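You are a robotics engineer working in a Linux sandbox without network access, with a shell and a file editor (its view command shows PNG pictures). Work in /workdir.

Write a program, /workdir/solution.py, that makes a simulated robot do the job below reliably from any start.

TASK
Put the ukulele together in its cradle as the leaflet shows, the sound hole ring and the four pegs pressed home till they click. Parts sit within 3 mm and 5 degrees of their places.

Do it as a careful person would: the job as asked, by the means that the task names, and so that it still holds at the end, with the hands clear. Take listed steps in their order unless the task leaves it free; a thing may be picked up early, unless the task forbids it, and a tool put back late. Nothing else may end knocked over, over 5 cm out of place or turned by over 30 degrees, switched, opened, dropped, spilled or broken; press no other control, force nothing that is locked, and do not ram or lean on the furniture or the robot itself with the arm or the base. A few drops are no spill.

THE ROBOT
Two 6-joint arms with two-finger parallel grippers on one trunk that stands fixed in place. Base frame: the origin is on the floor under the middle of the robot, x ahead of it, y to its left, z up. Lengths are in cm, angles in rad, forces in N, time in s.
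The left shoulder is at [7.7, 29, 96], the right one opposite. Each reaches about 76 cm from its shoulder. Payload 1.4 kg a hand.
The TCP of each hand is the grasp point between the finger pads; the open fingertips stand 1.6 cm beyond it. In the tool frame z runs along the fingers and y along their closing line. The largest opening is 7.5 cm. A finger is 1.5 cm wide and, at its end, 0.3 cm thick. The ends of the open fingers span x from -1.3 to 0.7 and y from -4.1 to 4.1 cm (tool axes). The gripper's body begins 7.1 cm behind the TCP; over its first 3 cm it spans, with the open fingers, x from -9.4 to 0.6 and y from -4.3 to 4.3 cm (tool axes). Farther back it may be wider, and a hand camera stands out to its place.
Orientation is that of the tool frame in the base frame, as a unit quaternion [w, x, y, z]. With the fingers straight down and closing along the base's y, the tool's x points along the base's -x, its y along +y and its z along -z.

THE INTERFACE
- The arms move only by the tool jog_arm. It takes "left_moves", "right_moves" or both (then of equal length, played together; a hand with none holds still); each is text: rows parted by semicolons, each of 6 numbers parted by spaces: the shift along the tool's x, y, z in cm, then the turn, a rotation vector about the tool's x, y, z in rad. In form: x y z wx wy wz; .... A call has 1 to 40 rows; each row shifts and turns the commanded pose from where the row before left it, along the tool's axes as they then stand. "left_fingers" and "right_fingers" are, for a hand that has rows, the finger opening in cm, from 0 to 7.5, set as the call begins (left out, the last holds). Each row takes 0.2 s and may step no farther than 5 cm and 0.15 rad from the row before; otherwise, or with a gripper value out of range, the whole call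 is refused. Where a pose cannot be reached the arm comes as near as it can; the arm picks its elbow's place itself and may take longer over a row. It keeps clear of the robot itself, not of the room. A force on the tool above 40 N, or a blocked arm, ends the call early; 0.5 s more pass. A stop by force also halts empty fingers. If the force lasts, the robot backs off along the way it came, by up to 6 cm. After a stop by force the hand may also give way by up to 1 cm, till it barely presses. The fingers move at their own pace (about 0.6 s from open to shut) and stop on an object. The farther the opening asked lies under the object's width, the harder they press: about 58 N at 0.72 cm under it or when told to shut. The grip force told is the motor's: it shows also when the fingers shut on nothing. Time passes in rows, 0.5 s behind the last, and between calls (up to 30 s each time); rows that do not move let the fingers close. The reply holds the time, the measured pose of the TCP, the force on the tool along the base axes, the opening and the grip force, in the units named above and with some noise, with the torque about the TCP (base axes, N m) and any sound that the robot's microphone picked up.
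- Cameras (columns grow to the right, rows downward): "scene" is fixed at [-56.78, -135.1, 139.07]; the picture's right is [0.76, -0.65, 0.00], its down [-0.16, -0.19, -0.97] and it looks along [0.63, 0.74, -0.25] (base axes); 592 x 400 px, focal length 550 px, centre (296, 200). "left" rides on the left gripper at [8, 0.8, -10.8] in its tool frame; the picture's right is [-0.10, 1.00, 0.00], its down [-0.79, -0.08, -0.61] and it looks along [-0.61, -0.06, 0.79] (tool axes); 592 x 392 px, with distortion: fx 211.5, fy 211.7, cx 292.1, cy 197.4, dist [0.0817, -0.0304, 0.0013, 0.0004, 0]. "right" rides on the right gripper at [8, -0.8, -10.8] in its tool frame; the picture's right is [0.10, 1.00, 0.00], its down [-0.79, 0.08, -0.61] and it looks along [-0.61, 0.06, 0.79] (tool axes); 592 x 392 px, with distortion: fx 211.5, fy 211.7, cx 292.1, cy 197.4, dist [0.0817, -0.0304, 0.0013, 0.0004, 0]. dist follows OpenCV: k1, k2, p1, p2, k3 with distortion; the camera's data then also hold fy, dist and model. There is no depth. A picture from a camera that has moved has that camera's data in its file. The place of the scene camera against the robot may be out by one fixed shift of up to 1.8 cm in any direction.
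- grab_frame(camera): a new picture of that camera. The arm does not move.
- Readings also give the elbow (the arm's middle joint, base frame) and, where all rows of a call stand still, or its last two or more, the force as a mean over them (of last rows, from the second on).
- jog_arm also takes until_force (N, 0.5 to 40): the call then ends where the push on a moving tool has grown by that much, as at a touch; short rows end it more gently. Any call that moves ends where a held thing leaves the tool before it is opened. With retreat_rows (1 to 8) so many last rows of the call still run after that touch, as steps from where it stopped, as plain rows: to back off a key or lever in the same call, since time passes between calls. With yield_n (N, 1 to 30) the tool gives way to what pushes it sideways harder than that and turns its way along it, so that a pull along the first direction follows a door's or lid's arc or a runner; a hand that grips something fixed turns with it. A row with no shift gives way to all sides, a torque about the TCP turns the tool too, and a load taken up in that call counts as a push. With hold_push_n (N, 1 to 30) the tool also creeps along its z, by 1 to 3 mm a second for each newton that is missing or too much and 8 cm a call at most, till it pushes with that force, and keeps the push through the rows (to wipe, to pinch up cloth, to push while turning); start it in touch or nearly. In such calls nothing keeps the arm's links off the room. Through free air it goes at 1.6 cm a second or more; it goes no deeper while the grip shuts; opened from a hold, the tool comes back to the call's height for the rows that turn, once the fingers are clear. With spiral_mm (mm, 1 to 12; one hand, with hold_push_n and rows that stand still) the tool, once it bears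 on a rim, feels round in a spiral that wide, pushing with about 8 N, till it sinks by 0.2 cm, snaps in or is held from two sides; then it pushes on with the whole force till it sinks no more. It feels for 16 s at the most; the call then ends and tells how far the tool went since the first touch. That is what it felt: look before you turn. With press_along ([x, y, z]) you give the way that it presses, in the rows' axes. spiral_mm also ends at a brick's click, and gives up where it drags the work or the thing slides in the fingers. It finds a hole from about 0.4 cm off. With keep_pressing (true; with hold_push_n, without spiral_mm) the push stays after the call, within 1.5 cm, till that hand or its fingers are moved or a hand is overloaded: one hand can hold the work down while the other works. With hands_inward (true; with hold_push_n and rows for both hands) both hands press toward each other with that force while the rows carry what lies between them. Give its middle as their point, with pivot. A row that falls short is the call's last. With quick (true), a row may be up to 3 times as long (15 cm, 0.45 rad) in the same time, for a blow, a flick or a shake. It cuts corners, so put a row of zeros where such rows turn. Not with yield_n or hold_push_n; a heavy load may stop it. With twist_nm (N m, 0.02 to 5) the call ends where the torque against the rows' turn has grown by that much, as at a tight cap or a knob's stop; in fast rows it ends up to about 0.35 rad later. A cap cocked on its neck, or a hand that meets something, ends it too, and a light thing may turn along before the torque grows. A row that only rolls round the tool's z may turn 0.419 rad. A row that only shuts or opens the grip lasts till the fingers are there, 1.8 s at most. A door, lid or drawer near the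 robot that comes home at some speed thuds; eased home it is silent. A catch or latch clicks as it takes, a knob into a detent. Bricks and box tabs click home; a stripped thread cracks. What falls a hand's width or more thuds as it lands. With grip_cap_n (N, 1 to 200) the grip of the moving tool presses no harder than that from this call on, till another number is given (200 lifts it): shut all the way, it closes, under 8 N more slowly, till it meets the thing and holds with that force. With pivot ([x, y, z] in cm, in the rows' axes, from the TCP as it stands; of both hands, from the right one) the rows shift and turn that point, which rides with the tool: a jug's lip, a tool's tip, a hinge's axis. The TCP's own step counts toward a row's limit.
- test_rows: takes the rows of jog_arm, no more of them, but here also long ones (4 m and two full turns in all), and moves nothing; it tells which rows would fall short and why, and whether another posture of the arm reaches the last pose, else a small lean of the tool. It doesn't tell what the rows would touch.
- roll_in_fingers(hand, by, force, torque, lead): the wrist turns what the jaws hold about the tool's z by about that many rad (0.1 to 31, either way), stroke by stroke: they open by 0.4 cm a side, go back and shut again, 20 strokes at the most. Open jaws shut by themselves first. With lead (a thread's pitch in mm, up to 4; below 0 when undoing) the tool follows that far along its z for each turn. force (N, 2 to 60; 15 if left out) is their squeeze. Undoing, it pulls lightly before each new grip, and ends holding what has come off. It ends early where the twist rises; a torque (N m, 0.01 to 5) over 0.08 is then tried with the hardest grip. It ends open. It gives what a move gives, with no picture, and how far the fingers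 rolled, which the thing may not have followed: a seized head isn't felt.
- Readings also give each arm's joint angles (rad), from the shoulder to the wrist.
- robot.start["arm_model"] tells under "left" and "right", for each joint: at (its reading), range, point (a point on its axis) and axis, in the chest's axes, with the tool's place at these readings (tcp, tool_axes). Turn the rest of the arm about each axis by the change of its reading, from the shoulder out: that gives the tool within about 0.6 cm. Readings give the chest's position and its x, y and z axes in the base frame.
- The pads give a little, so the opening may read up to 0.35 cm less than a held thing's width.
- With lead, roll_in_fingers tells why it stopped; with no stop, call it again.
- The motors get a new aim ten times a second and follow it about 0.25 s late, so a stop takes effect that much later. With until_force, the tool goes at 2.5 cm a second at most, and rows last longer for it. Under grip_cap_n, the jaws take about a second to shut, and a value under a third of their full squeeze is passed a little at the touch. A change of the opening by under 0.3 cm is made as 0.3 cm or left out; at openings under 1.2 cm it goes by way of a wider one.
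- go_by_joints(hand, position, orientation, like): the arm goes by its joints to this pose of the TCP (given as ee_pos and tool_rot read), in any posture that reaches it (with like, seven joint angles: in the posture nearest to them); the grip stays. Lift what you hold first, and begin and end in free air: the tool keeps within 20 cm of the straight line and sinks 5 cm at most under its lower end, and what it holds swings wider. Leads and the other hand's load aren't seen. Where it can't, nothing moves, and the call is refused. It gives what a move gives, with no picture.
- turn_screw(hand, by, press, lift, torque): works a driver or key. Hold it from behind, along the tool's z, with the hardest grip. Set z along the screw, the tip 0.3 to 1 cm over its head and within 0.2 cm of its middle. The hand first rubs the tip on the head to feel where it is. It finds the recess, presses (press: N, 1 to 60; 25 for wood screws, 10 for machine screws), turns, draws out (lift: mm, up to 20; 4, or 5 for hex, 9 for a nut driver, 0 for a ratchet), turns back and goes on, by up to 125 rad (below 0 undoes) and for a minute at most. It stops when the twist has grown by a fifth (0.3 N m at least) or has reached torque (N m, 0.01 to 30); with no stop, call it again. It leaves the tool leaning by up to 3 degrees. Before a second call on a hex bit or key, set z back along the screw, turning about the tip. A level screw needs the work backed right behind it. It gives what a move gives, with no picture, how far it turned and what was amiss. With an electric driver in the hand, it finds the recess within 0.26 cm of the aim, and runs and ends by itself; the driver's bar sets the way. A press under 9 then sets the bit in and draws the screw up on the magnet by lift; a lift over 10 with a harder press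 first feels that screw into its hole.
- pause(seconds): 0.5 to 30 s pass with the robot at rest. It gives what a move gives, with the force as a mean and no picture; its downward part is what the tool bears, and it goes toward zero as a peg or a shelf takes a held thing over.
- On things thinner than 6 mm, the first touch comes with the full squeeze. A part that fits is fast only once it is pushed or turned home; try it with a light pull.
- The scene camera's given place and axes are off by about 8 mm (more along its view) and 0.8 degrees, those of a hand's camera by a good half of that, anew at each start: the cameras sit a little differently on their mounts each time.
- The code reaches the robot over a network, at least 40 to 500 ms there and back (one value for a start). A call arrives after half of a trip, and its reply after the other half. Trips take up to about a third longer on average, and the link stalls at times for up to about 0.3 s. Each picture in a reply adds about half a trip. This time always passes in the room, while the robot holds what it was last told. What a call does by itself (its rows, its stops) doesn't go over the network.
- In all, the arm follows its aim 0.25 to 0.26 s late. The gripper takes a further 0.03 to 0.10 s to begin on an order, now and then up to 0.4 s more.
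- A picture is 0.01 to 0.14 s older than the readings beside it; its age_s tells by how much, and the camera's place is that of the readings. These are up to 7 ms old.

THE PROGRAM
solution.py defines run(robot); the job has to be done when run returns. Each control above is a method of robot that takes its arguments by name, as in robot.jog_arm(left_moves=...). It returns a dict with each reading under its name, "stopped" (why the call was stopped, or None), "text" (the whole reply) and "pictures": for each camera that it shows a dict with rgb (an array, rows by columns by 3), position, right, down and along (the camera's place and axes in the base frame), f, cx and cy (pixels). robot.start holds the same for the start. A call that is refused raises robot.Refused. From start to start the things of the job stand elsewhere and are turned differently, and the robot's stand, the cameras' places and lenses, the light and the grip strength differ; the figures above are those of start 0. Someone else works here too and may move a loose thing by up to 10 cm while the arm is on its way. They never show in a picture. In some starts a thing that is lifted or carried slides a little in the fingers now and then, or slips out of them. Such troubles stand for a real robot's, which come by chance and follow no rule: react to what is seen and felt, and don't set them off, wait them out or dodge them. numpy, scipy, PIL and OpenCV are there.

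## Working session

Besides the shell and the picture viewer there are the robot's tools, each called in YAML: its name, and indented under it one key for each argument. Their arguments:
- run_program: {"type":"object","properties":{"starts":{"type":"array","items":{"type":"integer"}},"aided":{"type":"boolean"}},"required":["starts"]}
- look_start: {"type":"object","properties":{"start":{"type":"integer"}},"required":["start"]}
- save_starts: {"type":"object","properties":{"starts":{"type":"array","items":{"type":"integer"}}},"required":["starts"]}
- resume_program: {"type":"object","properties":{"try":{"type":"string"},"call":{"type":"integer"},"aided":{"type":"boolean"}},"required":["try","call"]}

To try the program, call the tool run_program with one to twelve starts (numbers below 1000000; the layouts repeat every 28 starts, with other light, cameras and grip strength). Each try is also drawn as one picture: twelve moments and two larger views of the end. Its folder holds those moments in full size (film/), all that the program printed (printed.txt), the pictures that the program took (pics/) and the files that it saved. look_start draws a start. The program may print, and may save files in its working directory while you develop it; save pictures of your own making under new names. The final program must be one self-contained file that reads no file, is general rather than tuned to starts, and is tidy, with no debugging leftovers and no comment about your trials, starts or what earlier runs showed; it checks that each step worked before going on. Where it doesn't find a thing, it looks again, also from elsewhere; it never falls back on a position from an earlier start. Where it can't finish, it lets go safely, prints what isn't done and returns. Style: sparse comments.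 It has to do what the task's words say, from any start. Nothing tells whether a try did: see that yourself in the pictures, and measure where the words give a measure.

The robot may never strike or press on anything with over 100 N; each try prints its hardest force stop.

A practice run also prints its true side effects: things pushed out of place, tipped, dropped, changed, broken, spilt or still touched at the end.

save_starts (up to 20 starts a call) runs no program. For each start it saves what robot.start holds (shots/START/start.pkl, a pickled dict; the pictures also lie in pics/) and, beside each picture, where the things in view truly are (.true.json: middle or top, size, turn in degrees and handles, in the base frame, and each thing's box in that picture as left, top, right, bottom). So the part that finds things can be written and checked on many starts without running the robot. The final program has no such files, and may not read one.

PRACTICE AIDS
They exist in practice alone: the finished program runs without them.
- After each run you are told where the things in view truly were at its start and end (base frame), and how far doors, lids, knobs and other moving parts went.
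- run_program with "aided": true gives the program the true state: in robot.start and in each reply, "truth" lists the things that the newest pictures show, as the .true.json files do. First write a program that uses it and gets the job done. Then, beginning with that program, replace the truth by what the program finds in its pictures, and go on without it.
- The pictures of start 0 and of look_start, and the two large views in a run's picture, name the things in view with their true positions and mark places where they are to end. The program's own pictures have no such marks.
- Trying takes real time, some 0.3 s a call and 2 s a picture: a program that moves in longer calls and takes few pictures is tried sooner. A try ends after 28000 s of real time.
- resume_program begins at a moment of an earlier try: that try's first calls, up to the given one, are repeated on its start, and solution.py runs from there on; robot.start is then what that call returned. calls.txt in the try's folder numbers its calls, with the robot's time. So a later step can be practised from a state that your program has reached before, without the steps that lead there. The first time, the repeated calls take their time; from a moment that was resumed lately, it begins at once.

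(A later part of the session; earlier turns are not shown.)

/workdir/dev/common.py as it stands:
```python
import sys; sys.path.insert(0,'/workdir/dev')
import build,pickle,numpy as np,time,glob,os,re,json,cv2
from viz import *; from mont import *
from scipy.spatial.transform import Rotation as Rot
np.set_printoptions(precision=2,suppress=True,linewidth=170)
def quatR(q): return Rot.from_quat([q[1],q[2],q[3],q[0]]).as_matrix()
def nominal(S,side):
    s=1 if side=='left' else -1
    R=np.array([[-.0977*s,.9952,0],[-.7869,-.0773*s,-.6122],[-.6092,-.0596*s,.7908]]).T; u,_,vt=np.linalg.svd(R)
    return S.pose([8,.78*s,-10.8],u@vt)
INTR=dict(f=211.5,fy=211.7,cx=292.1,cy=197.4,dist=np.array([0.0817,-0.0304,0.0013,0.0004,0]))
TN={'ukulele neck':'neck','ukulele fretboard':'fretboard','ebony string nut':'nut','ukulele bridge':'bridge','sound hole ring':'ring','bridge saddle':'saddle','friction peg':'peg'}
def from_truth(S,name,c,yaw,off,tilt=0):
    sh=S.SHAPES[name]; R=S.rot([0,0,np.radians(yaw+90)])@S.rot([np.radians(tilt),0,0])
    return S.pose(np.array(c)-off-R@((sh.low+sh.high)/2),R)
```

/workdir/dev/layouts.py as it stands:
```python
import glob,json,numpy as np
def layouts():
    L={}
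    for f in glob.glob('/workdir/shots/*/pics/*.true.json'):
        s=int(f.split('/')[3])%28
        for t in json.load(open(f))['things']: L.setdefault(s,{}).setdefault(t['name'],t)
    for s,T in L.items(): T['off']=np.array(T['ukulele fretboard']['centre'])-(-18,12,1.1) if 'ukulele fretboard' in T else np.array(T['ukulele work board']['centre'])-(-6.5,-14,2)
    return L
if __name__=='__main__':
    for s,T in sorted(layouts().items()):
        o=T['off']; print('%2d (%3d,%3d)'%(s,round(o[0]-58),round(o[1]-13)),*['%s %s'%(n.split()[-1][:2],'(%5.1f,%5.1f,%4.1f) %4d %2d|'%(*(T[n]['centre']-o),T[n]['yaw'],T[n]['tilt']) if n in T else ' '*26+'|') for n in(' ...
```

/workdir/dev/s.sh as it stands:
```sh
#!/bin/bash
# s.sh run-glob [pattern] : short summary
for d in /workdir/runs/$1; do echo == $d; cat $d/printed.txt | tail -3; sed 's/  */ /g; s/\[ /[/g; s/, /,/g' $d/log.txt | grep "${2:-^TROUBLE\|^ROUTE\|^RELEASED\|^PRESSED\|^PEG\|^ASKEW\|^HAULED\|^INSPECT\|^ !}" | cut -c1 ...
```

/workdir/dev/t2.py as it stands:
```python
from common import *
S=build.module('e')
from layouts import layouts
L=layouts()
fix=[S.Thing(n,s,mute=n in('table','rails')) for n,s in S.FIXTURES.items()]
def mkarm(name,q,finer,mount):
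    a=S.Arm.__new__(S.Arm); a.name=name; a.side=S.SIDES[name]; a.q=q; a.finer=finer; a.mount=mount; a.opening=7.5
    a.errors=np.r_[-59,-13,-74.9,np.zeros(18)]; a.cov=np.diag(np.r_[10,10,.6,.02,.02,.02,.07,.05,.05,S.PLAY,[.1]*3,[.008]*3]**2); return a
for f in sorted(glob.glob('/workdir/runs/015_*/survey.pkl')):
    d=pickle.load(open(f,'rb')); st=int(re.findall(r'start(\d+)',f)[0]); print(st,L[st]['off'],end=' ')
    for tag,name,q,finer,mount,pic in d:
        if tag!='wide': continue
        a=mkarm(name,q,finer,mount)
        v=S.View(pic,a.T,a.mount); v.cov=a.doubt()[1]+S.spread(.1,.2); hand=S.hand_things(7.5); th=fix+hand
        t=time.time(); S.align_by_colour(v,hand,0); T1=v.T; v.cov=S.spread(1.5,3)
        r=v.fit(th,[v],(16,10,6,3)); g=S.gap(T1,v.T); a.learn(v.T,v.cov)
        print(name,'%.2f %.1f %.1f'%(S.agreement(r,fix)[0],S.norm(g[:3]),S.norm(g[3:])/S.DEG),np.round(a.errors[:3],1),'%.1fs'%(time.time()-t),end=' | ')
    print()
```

```bash
cd /workdir/dev; ./s.sh '044_start*' 'TROUBLE\|ROUTE\|RELEASED\|PEG\|SQUEEZE\| squeeze\|wobble\|insert\|CHECKPOINT\|^ !' 150
```

```text
== /workdir/runs/044_start12
CHECKPOINT 1 done 0 call 13 pics 5 t 60
CHECKPOINT 2 done 0 call 74 pics 9 t 173
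ROUTE bridge 2.71 right lean/tilt [-15.00 0.00] [-0.31 0.00 1.78] [-5.35 -20.04 0.51] [-12.99 -6.99 0.00]
CHECKPOINT 3 done 0 call 113 pics 14 t 212
ROUTE neck 1.87 right lean/tilt [15.00 0.00] [0.00 -2.72 0.40] [-16.39 -32.27 2.32] True
insert neck 0 True -0.32 [-0.34 -0.12 0.00] T[48.5,-24.5,78.9] y-97.0 t1 T[48.5,-24.5,78.9] y-97.0 t1
RELEASED neck True T[48.5,-24.5,78.7] y-97.0 t0 T[48.5,-24.5,78.7] y-97.0 t0
CHECKPOINT 4 done 1 call 178 pics 20 t 279
ROUTE peg 0.26 right lean/tilt [7.50 0.00] [-6.32 0.00 1.27] [-6.68 -48.06 1.61] True
insert peg 0 0 3.00 0.12 [0.00 -0.05 -0.06] [-3.00 0.09 -0.04 2.22] T[44.0,-30.9,79.5] y-97.0 t90 T[49.1,-24.6,78.7] y-95.0 t0
RELEASED peg False T[44.0,-31.0,79.3] y-97.0 t95 T[49.1,-24.6,78.7] y-95.0 t0
SQUEEZE 0.36 right [1.00 22.50 0.00] 6.70
SQUEEZE at [-2.97 0.14 -0.19 6.57] T[44.0,-31.0,79.3] y-97.0 t95 T[49.1,-24.6,78.7] y-95.0 t0
 squeeze0 0.58 [[0.03 -0.06 0.05]
 squeeze 6.51 2.20 0 [-0.02 -0.11 0.05 0.45 -0.23 -0.19] T[44.4,-30.9,79.4] y-96.0 t92 T[49.1,-24.5,78.6] y-96.0 t1
 squeeze 6.10 3.70 0 [0.01 -0.03 -0.03 1.28 -0.14 0.21] T[44.9,-31.0,79.5] y-96.0 t90 T[49.1,-24.5,78.7] y-95.0 t1
 squeeze 5.70 4.90 0 [0.00 -0.04 -0.03 1.48 -0.12 0.40] T[45.3,-31.0,79.5] y-96.0 t90 T[49.1,-24.5,78.7] y-95.0 t1
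 squeeze 5.25 3.70 0 [-0.01 0.00 0.03 1.42 -0.20 0.51] T[45.8,-31.0,79.5] y-96.0 t91 T[49.1,-24.5,78.6] y-95.0 t1
 squeeze 4.85 4.40 0 [-0.05 -0.05 0.13 1.42 -0.21 0.67] T[46.1,-31.1,79.4] y-96.0 t91 T[49.1,-24.5,78.6] y-96.0 t1
 squeeze 4.40 4.70 0 [-0.01 -0.12 0.05 1.88 -0.21 0.86] T[46.5,-31.1,79.5] y-96.0 t92 T[49.0,-24.5,78.7] y-96.0 t1
 ! heard: snap
 squeeze 4.14 12.70 0 [0.01 -0.19 0.03 1.84 -0.31 0.81] T[46.6,-31.1,79.5] y-96.0 t92 T[49.0,-24.5,78.7] y-96.0 t1
PEG True T[46.6,-31.1,79.5] y-96.0 t92 T[49.0,-24.5,78.7] y-96.0 t1
RELEASED peg True T[46.5,-31.2,79.5] y-96.0 t91 T[48.9,-24.5,78.7] y-96.0 t0
CHECKPOINT 5 done 2 call 250 pics 29 t 392
ROUTE peg 0.18 right lean/tilt [0.00 0.00] [-6.43 0.00 1.20] [-2.37 -47.95 1.67] True
insert peg 0 0 2.92 0.06 [-0.00 0.02 -0.04] [-2.92 0.13 -0.02 1.72] T[43.9,-35.2,79.5] y-96.0 t90 T[49.2,-24.6,78.7] y-95.0 t0
RELEASED peg False T[43.8,-35.2,79.3] y-97.0 t95 T[49.2,-24.6,78.7] y-95.0 t0
SQUEEZE 0.35 right [1.00 22.50 0.00] 6.70
SQUEEZE at [-2.96 0.13 -0.18 7.29] T[43.8,-35.2,79.3] y-97.0 t95 T[49.2,-24.6,78.7] y-95.0 t0
 squeeze0 0.58 [[-0.09 0.04 -0.02]
 squeeze 6.55 1.50 0 [0.03 -0.21 -0.01 0.15 0.09 0.14] T[44.1,-35.2,79.4] y-95.0 t92 T[49.1,-24.6,78.7] y-95.0 t1
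 squeeze 6.10 3.40 0 [0.03 -0.29 0.03 0.75 0.10 0.44] T[44.5,-35.2,79.5] y-96.0 t90 T[49.1,-24.6,78.6] y-95.0 t1
 squeeze 5.70 4.70 0 [0.06 -0.17 -0.00 1.00 0.19 0.61] T[45.0,-35.2,79.5] y-96.0 t90 T[49.2,-24.6,78.7] y-95.0 t1
 squeeze 5.29 4.50 0 [0.05 -0.21 -0.03 1.23 0.16 0.69] T[45.3,-35.3,79.5] y-96.0 t90 T[49.1,-24.6,78.7] y-95.0 t1
 squeeze 4.88 4.80 0 [0.05 -0.21 0.01 1.30 0.22 0.82] T[45.8,-35.3,79.5] y-96.0 t91 T[49.1,-24.6,78.7] y-95.0 t1
 squeeze 4.44 4.50 0 [0.04 -0.22 0.03 1.48 0.21 1.02] T[46.1,-35.3,79.5] y-96.0 t91 T[49.1,-24.6,78.6] y-95.0 t1
 ! heard: snap
 squeeze 4.18 11.50 0 [0.04 -0.27 0.08 1.50 0.18 0.79] T[46.4,-35.4,79.4] y-96.0 t91 T[49.1,-24.6,78.6] y-96.0 t1
PEG True T[46.4,-35.4,79.4] y-96.0 t91 T[49.1,-24.6,78.6] y-96.0 t1
RELEASED peg True T[46.4,-35.4,79.5] y-96.0 t91 T[49.1,-24.6,78.7] y-96.0 t1
CHECKPOINT 6 done 3 call 325 pics 38 t 503
ROUTE peg 0.07 right lean/tilt [-15.00 0.00] [-5.99 0.00 1.30] [1.79 -47.93 1.67] True
insert peg 0 0 2.97 0.35 [-0.00 -0.02 0.02] [-2.97 -0.05 0.07 1.59] T[52.4,-33.9,80.0] y85.0 t89 T[48.8,-24.6,78.9] y-96.0 t1
RELEASED peg False T[52.5,-33.9,79.3] y85.0 t95 T[48.9,-24.6,78.7] y-96.0 t0
SQUEEZE 1.34 right [-1.00 7.50 0.00] 6.70
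TROUBLE fill there is no free way for the right hand
SQUEEZE 1.33 right [-1.00 15.00 0.00] 6.70
TROUBLE fill there is no free way for the right hand
SQUEEZE 1.29 right [-1.00 7.50 0.00] 6.70
TROUBLE fill there is no free way for the right hand
== /workdir/runs/044_start21
CHECKPOINT 1 done 0 call 15 pics 6 t 62
CHECKPOINT 2 done 0 call 78 pics 10 t 166
CHECKPOINT 3 done 0 call 81 pics 11 t 173
ROUTE neck 0.17 left lean/tilt [-22.50 0.00] [0.00 -1.51 0.42] [-16.45 -32.03 2.28] True
insert neck 0 True -0.05 [-0.03 -0.05 0.00] T[49.1,-9.4,78.7] y-95.0 t0 T[49.1,-9.4,78.7] y-95.0 t0
RELEASED neck True T[49.1,-9.4,78.7] y-95.0 t0 T[49.1,-9.4,78.7] y-95.0 t0
CHECKPOINT 4 done 1 call 147 pics 17 t 254
ROUTE peg 0.00 right lean/tilt [0.00 0.00] [-6.43 0.00 1.20] [-6.68 -47.88 1.60] True
insert peg 0 0 3.01 0.08 [-0.00 0.02 -0.06] [-3.01 0.13 -0.06 1.69] T[44.7,-16.0,79.5] y-95.0 t91 T[49.6,-9.5,78.7] y-93.0 t0
RELEASED peg False T[44.7,-16.0,79.3] y-95.0 t95 T[49.6,-9.5,78.7] y-93.0 t0
SQUEEZE 0.40 right [-1.00 -22.50 0.00] 6.70
SQUEEZE at [-2.97 0.02 -0.20 5.26] T[44.7,-16.0,79.3] y-95.0 t95 T[49.6,-9.5,78.7] y-93.0 t0
 squeeze0 0.58 [[0.06 -0.05 -0.02]
 squeeze 6.55 1.20 0 [0.01 0.12 0.04 -0.34 -0.30 0.13] T[45.0,-16.0,79.4] y-94.0 t92 T[49.5,-9.4,78.7] y-94.0 t1
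 squeeze 6.11 3.10 0 [0.01 0.19 0.04 -0.92 -0.17 0.43] T[45.4,-16.0,79.5] y-94.0 t90 T[49.5,-9.4,78.7] y-94.0 t1
 squeeze 5.71 4.60 0 [0.04 0.11 0.01 -1.09 -0.28 0.49] T[45.8,-16.0,79.5] y-94.0 t90 T[49.5,-9.5,78.7] y-94.0 t1
 squeeze 5.31 4.40 0 [0.06 0.10 -0.01 -1.24 -0.12 0.61] T[46.2,-16.1,79.6] y-94.0 t90 T[49.5,-9.5,78.7] y-94.0 t1
 squeeze 4.89 4.40 0 [0.07 0.13 0.05 -1.39 -0.24 0.57] T[46.6,-16.1,79.5] y-94.0 t91 T[49.5,-9.5,78.6] y-94.0 t1
 squeeze 4.49 4.60 0 [0.10 0.06 0.05 -1.29 -0.19 0.52] T[47.1,-16.1,79.5] y-94.0 t91 T[49.5,-9.5,78.6] y-94.0 t1
 ! heard: snap
 squeeze 4.18 9.10 0 [0.06 0.10 0.01 -1.28 -0.11 0.46] T[47.3,-16.2,79.5] y-94.0 t91 T[49.5,-9.5,78.6] y-94.0 t1
PEG True T[47.3,-16.2,79.5] y-94.0 t91 T[49.5,-9.5,78.6] y-94.0 t1
RELEASED peg True T[47.3,-16.2,79.5] y-94.0 t91 T[49.5,-9.5,78.7] y-94.0 t0
CHECKPOINT 5 done 2 call 225 pics 26 t 369
ROUTE peg 0.00 right lean/tilt [0.00 0.00] [-6.43 0.00 1.20] [-2.41 -47.94 1.66] True
insert peg 0 0 2.88 0.31 [-0.00 0.00 -0.16] [-2.88 0.05 -0.15 0.80] T[44.6,-20.3,79.5] y-94.0 t89 T[49.8,-9.5,78.6] y-93.0 t0
RELEASED peg False T[44.6,-20.3,79.2] y-93.0 t96 T[49.8,-9.5,78.7] y-93.0 t0
SQUEEZE 0.39 right [-1.00 -22.50 0.00] 6.70
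SQUEEZE at [-3.07 0.12 -0.34 6.24] T[44.6,-20.3,79.2] y-93.0 t96 T[49.8,-9.5,78.7] y-93.0 t0
 squeeze0 0.58 [[0.04 0.11 -0.01]
 squeeze 6.59 3.70 0 [-0.02 0.24 0.17 -0.75 -0.02 0.16] T[44.8,-20.3,79.1] y-92.0 t93 T[49.6,-9.5,78.6] y-94.0 t2
 squeeze 6.17 4.20 0 [-0.01 0.30 0.17 -1.10 0.04 0.30] T[45.1,-20.3,79.3] y-93.0 t91 T[49.5,-9.5,78.6] y-94.0 t1
 squeeze 5.88 10.20 0 [-0.02 0.30 0.14 -1.42 0.11 0.47] T[45.4,-20.3,79.3] y-93.0 t91 T[49.5,-9.5,78.6] y-94.0 t1
 squeeze 5.46 5.40 0 [-0.01 0.33 0.13 -1.81 0.05 0.60] T[45.8,-20.4,79.3] y-93.0 t91 T[49.5,-9.5,78.6] y-94.0 t1
 squeeze 5.06 4.70 0 [-0.02 0.28 0.13 -1.85 -0.02 0.69] T[46.2,-20.4,79.3] y-93.0 t91 T[49.5,-9.5,78.6] y-94.0 t1
 squeeze 4.68 5.30 0 [0.00 0.21 0.15 -1.63 -0.02 0.55] T[46.7,-20.4,79.3] y-93.0 t92 T[49.6,-9.5,78.6] y-94.0 t1
 ! heard: snap
 squeeze 4.28 4.50 0 [-0.03 0.18 0.05 -1.73 -0.03 0.64] T[47.1,-20.4,79.3] y-93.0 t92 T[49.6,-9.5,78.6] y-94.0 t1
PEG True T[47.1,-20.4,79.3] y-93.0 t92 T[49.6,-9.5,78.6] y-94.0 t1
RELEASED peg True T[47.1,-20.4,79.5] y-93.0 t91 T[49.6,-9.5,78.7] y-94.0 t1
CHECKPOINT 6 done 3 call 304 pics 35 t 480
ROUTE peg 0.07 right lean/tilt [-15.00 0.00] [-5.99 0.00 1.30] [1.76 -47.92 1.67] True
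insert peg 0 0 2.97 0.03 [-0.00 -0.00 -0.04] [-2.97 -0.09 -0.01 1.58] T[52.8,-18.7,79.4] y86.0 t90 T[49.1,-9.5,78.6] y-95.0 t0
RELEASED peg False T[52.9,-18.7,79.3] y86.0 t95 T[49.1,-9.5,78.7] y-95.0 t0
SQUEEZE 0.50 right [1.00 -30.00 0.00] 6.70
TROUBLE fill there is no free way for the right hand
SQUEEZE 0.41 right [1.00 -22.50 0.00] 6.70
TROUBLE fill there is no free way for the right hand
SQUEEZE 0.45 right [1.00 -22.50 0.00] 6.70
TROUBLE fill there is no free way for the right hand
```

```bash
cd /workdir/dev; ls; wc src/*.py; cat cfg.txt; cat /tmp/t2.py
```

```text
__pycache__
_all.py
b_shapes_0.bak
ba.py
build.py
cfg.txt
common.py
crop.py
e1.py
e2.py
ed.py
fing.py
fitfing.py
fitpar.py
kin1.py
l.sh
layouts.py
lg.sh
m.jpg
m.png
m2.png
mont.py
ortho.py
ov
pts.py
rep.py
rows.pkl
run_a.py
run_c.py
run_fing.py
run_parts.py
run_rep.py
run_survey.py
s.sh
src
src_036
src_037
src_039
src_040
src_041
src_042
src_ctx6
surv.py
sv.pkl
t1.py
t10.py
t11.py
t12.py
t13.py
t14.py
t15.py
t16.py
t17.py
t18.py
t19.py
t2.py
t20.py
t21.py
t22.py
t23.py
t24.py
t25.py
t26.py
t27.py
t28.py
t29.py
t3.py
t4.py
t5.py
t6.py
t7.py
t8.py
t9.py
tab.py
views.pkl
views2.pkl
viz.py
x1.py
xlib.py
    80    253   1889 src/a_base.py
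   270   1599  13068 src/b_shapes.py
   193   1459  10793 src/c_vision.py
   301   2172  16056 src/d_arm.py
   124   1009   7642 src/e_find.py
   196   1547  10837 src/f_parts.py
   220   1713  12250 src/g_space.py
   301   2187  17526 src/h_scene.py
   497   3031  25574 src/i_hands.py
   283   1372  13135 src/j_job.py
  2465  16342 128770 total
{'all':dict(also=('neck',),troubles=2,skip=('fretboard','nut','ring','bridge','saddle'),stop=5)}
import pickle,numpy as np,build
S=build.module()
np.set_printoptions(precision=2,suppress=True,linewidth=200)
for args in [(7.0,.6,7.5,1.3),(6.99,.13,7.5,1.2),(6.99,.13,7.5,.58),(6.9,0,7.03),(6.2,0,6.33),(4.03,0,4.16),(5,.2,5.8,.58)]:
    for hold in [(1,0,0),(-1,22.5,0)]:
        T=S.vice(*hold,*args); o=args[2]
        tips=S.apply(T,np.array([(0,-o/2,1.55),(0,o/2,1.55)]))-(-3.27,0,0)
        print(args,hold,tips.ravel(),np.degrees(np.arcsin(T[2,1])).round(1))
for run,k in (('043_start21',4),('043_start12',4),('043_start21',6)):
    ck=pickle.load(open('/workdir/runs/%s/ck%d.pkl'%(run,k),'rb'))
    S.Arm.__init__=lambda s,r,n:vars(s).update(ck['arms'][n=='right'],robot=r,held=None)
    job=S.Job(None)
    for p,v in zip(job.parts+[job.body],ck['parts']): vars(p).update(v,seat=None,riders=[])
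    S.log=lambda *a:print(*a)
    pegs=[p for p in job.parts if p.name=='peg']
    for seat,peg in list(zip(job.seats[6:],pegs)):
        peg.T=seat.T@S.pose(-3*S.X); job.plan_squeeze(peg,seat,7.1); peg.T=seat.T
```

```bash
cd /workdir/dev; cat src/j_job.py
```

```text
# ---------------------------------------------------------------- the job

NEAR = (54, 48.5)  # how far before the base the body's middle line may lie, at the left and at the right hand
CLICKING = ('ring', 'peg')
LEANING_NUT = pose((0, .02, .24)) @ turned_about(.55 * Z, rot(-23 * DEG * X))


SKIP = [] #DEV
class Job(Hands):
    def __init__(self, robot):
        super().__init__(robot)
        self.located, self.hauls = set(), 0
        self.seats = seats_of(self.body, self.neck, self.named('bridge'))

    def survey(self):
        for arm in self.arms:
            if arm not in self.located:
                self.station(arm.partner, *PARK)
                self.locate(arm)
                self.located.add(arm)
        for place in (0, -47, 0), (1, 21, 0):
            self.glance(place)
        for part in self.parts:
            if not part.found:
                self.find(part, 6 if part.name == 'saddle' else 14)
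                log('FOUND', part.name, part.found, part.place) #DEV

    def need(self, part):
        if not part.found and not self.find(part):
            raise Trouble('the %s was not found' % part.name)

    def move(self, part, seat, later=None):
        """Picks a part up and brings it to a better spot, or into its seat; then it returns the arm."""
        route = plan(self.arms, part, seat, self.space(part), later)
        if np.isinf(route.cost):
            part.put_off += 1
            part.loosen(.5, 5)
            self.look_at(part.place, part)
            raise Trouble('the %s cannot be taken' % part.name)
        arm, G = route.arm, GRASPS[part.name].T[route.grasp] #DEV
        log('ROUTE', part.name, route.cost, arm.name, 'lean/tilt', np.arcsin(G[2, :2]) / DEG, G[:3, 3], part.place, isinstance(route.target, tuple) or route.target[:3, 3]) #DEV
        arm, started = route.arm, part.name == 'peg' and seat.holds(part)
        turn = seat.turn_of(part.T)
        self.pick(arm, part, route.grasp, seat if started else None)
        if not started:
            self.lift(arm)
            if not isinstance(route.target, tuple):
                self.put_down(arm, route.target)
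                part.tried = []
                return None
            turn = route.target[1]
        fit, arm.heard = Fit(arm, seat, turn), ''
        if part.name == 'peg':
            self.start_peg(fit, started)
        else:
            self.insert(fit)
        seat.felt = arm.clicked() if part.name in CLICKING else part is self.neck and fit.left() < .15
        self.leave(arm)
        if part.name == 'peg':
            part.T, part.tried = seat.hanging(part), []
        return self.centre_nut(part, seat) if part.name == 'nut' else arm

    def clear_away(self, in_the_way, later):
        for part in self.parts:
            for _ in range(3):
                if part.last_seen is not None:
                    self.need(part)
                if part.found and not part.seat and in_the_way(part):
                    self.move(part, next(seat for seat in self.seats if seat.kind == part.name), later)

    def bring_near(self):
        """Draws the board to where the hands reach the whole neck from above."""
        shifts = [min(near + arm.errors[0], 0) for arm, near in zip(self.arms, NEAR)]
        if shifts[1] > -1.3 or self.hauls > 3:
            return
        later = [copy.copy(arm) for arm in self.arms]
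        for arm, shift in zip(later, shifts):
            arm.errors = arm.rebased(pose(-shift * X))
        self.clear_away(lambda part: part.place[0] < -21.5 or (part.points < (-22, 99, -.3)).all(1).any(), later)
        self.hauls += 1
        self.haul(shifts)
        if NEAR[1] + self.arms[1].errors[0] < -1.3:
            raise Trouble('the board is still far off')

    def clear_neck_rest(self):
        under = lambda part: part is not self.neck and (abs(part.points[:, :2] - (0, -27)) < (2.8, 15)).all(1).any()
        self.clear_away(under, self.arms)

    def work_on(self, part, seat):
        """Presses or centres a part that has started into its seat, a few times at most; else moves it."""
        self.need(part)
        started = seat.holds(part) and (seat.kind != 'peg' or seat.misfit(part)[0] > -THREADED)
        seat.presses = seat.presses + 1 if started and seat.presses < dict(neck=np.inf, peg=4).get(seat.kind, 2) else 0
        if seat.kind == 'peg' and seat.holds(part):
            part.T = seat.hanging(part)
        if not seat.presses:
            return self.move(part, seat)
        if seat.kind == 'peg':
            return self.squeeze_peg(part, seat)
        if seat.kind == 'nut' and abs(seat.misfit(part)[0]) > HOME['nut'][0]:
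            return self.centre_nut(part, seat)
        return self.press_down(part, seat)

    def fill(self, seat):
        loose = [part for part in self.parts if part.name == seat.kind and not part.seat]
        for part in loose:
            if not part.found and part.last_seen is not None and norm(part.last_seen - seat.T[:3, 3]) < 12:
                self.find(part, 5)
        for _ in range(6):
            part = min(loose, key=lambda part: (not (part.found and seat.holds(part)), part.put_off, not part.found, part.place[0]))
            if not seat.felt:
                arm = self.work_on(part, seat)
                if not arm:
                    continue
            log('RELEASED', part.name, seat.felt, truth(part)) #DEV
            if seat.felt or seat.kind in HOME and self.confirm(part, seat):
                part.seat, seat.part, seat.presses, part.found, part.tried = seat, part, 0, True, []
                if part is self.neck:
                    self.look(arm, part)
                else:
                    part.move_to(seat.T)
                    seat.carrier.riders.append(part)
                return
            if seat.kind not in HOME:
                self.look(arm, part, *[self.neck] * (seat.carrier is self.neck))
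        raise Trouble('the %s is not home' % seat.kind)

    def confirm(self, part, seat):
        """Whether a part is home, by a picture from above and one from the side, and two more in case of doubt."""
        riders, focus = seat.carrier.riders, [self.neck] * (seat.carrier is self.neck)
        for _ in range(2):
            part.move_to(seat.T)
            part.flat, part.cov, seen, leaning = False, part.doubt(.3, 8), True, 0
            for along in (None, unit(X - .45 * Z)):
                seat.carrier.riders, part.mute = riders + [part] * (part not in riders), True
                try:
                    view = self.look_at(part.place, *focus, nearest=13, along=along)
                finally:
                    seat.carrier.riders, part.mute = riders, False
                things = self.fixtures + self.standing() + hand_things(view.opening)
                if part.name == 'nut' and along is None:
                    shifts = (0, .7, -.7, 1.4, -1.4)
                    part.T = seat.T @ pose(max(shifts, key=lambda x: self.suits(view, things, part, seat.T @ pose(x * X)) - .1 * abs(x)) * X)
                share, count = view.fit(things, [part], (6, 3, 2), part.group(), 2)[part]
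                there, shown = presence(view, things, part)
                log('CONFIRM', part.name, share, int(count), there, shown, unit(part.place - (view.T @ view.mount)[:3, 3]), norm(part.place - (view.T @ view.mount)[:3, 3]), seat.misfit(part), gap(seat.T, part.T)[3:] / DEG, truth(part)) #DEV
                snap(view, things) #DEV
                seen = seen and (share > .4 and there > .68 if part.name == 'nut' else share > .5 and there > .4)
                if part.name == 'nut':
                    leaning += self.suits(view, things, part, seat.T @ LEANING_NUT) - self.suits(view, things, part, seat.T)
                    log('CONFIRM lean', leaning) #DEV
            if seen and part.name == 'nut' and leaning > -.2 and seat.misfit(part)[1] > -.4:
                part.T = seat.T @ pose(seat.misfit(part)[0] * X) @ LEANING_NUT
            if seen and seat.holds(part, HOME):
                part.move_to(seat.T)
                return True
            if seen and seat.holds(part):
                return False
        if not seen:
            self.lose(part)
        return False

    @staticmethod
    def suits(view, things, nut, T):
        """How well a picture suits the nut in a pose, wherever along its groove."""
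        before, nut.T = poses_of([nut]), T
        nut.cov = nut.doubt((.25, .05, .05), (1.5, .5, 1), False)
        score = view.fit(things, [nut], (4, 2, 2), [nut], 1.5)[nut][0] + 2 * presence(view, things, nut)[0]
        restore(before)
        return score

    def inspect(self):
        """Looks at the parts that only lie in their seats, and takes any that has moved as loose again."""
        for seat in self.seats[1:]:
            if seat.part and seat.kind not in CLICKING and not self.confirm(seat.part, seat):
                for part in seat.part.group():
                    part.seat.carrier.riders.remove(part)
                    part.seat.part, part.seat = None, None

    def askew(self):
        """The angle between the neck and the body."""
        self.look_at((0, -14, TOP), self.body, self.neck, nearest=27)
        log('ASKEW', gap(self.seats[0].T, self.neck.T) * (1, 1, 1, 57, 57, 57), gap(np.eye(4), self.body.T) * (1, 1, 1, 57, 57, 57), truth(self.neck)) #DEV
        return gap(self.seats[0].T, self.neck.T)[5]

    def straighten(self):
        """The joint has play: swings the head by a peg till the neck is in line with the body."""
        for _ in range(5):
            angle = self.askew()
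            if abs(angle) < .3 * DEG:
                return
            arm, part = self.pinch([seat.part for seat in self.seats[6:8]], np.flatnonzero(GRASPS['peg'].final))
            shift = angle * (part.place[1] - self.neck.T[1, 3]) * X
            arm.advance(moved(arm.T, shift), FINGERTIPS, unit(shift), 0, .2, patience=2)
            self.neck.move_to(self.neck.T @ pose(turn=rot(-angle * Z)))
            self.leave(arm)
        raise Trouble('the neck stays askew')

    def put_back(self):
        for _ in range(3):
            shifts = [apply(self.table.T, (0, y, 0))[0] for y in HAND_LINES]
            if max(shifts) < 2.5:
                return
            self.haul(np.maximum(shifts, 0))

    def recover(self):
        """Gets both hands clear and empty."""
        for arm in self.arms:
            part = arm.held
            if part:
                arm.grip(0)
            if part and arm.opening < .08 and not (part.name == 'saddle' and part.found):
                self.lose(part)
                part.T, part.riding, arm.held = arm.T @ part.T, False, None
            stays = arm.held and (part is self.neck or part.name == 'peg' and arm.exit is None)
            if stays and any(seat.holds(self.placed(arm)) for seat in self.seats if seat.kind == part.name):
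                self.leave(arm)
            if not arm.held and arm.exit is not None:
                arm.relax()
                arm.grip(min(arm.opening + 1, 7.5))
            self.withdraw(arm)
        for arm in self.arms:
            if arm.held:
                self.lay_aside(arm)
            if arm.mismatches > 1:
                self.park(arm.partner)
                self.park(arm)
                arm.unlearn()
                self.locate(arm)

    def attempt(self, step, *arguments, tries=8):
        for k in range(tries):
            try:
                if k:
                    self.recover()
                step(*arguments)
                checkpoint(self) #DEV
                return
            except (Trouble, self.robot.Refused) as trouble:
                log('TROUBLE', step.__name__, trouble) #DEV
                reason = trouble
        raise Trouble(reason)

    def assemble(self):
        self.attempt(self.survey)
        self.attempt(self.bring_near)
        if not self.neck.seat:
            self.attempt(self.clear_neck_rest)
        for _ in range(8):
            try:
                for seat in self.seats:
                    if seat.kind in SKIP: continue #DEV
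                    if not seat.part:
                        self.attempt(self.fill, seat, tries=4)
                self.attempt(self.straighten)
            except Trouble as trouble:
                print('Checking the work so far, since', trouble)
                self.attempt(self.recover)
            self.attempt(self.inspect)
            if all(seat.part for seat in self.seats):
                return

    def finish(self):
        self.recover()
        self.put_back()
        if all(seat.part for seat in self.seats):
            self.straighten()

    def rest(self):
        self.recover()
        for arm in self.arms:
            self.park(arm)


def run(robot):
    job = Job(robot)
    for phase in (job.assemble, lambda: job.attempt(job.finish, tries=4), lambda: job.attempt(job.rest, tries=3)):
        try:
            phase()
        except Trouble as trouble:
            print('Gave up:', trouble)
    missing = [seat.kind for seat in job.seats if not seat.part]
    print('Not fitted: ' + ', '.join(missing) if missing else 'The ukulele is put together.')
```

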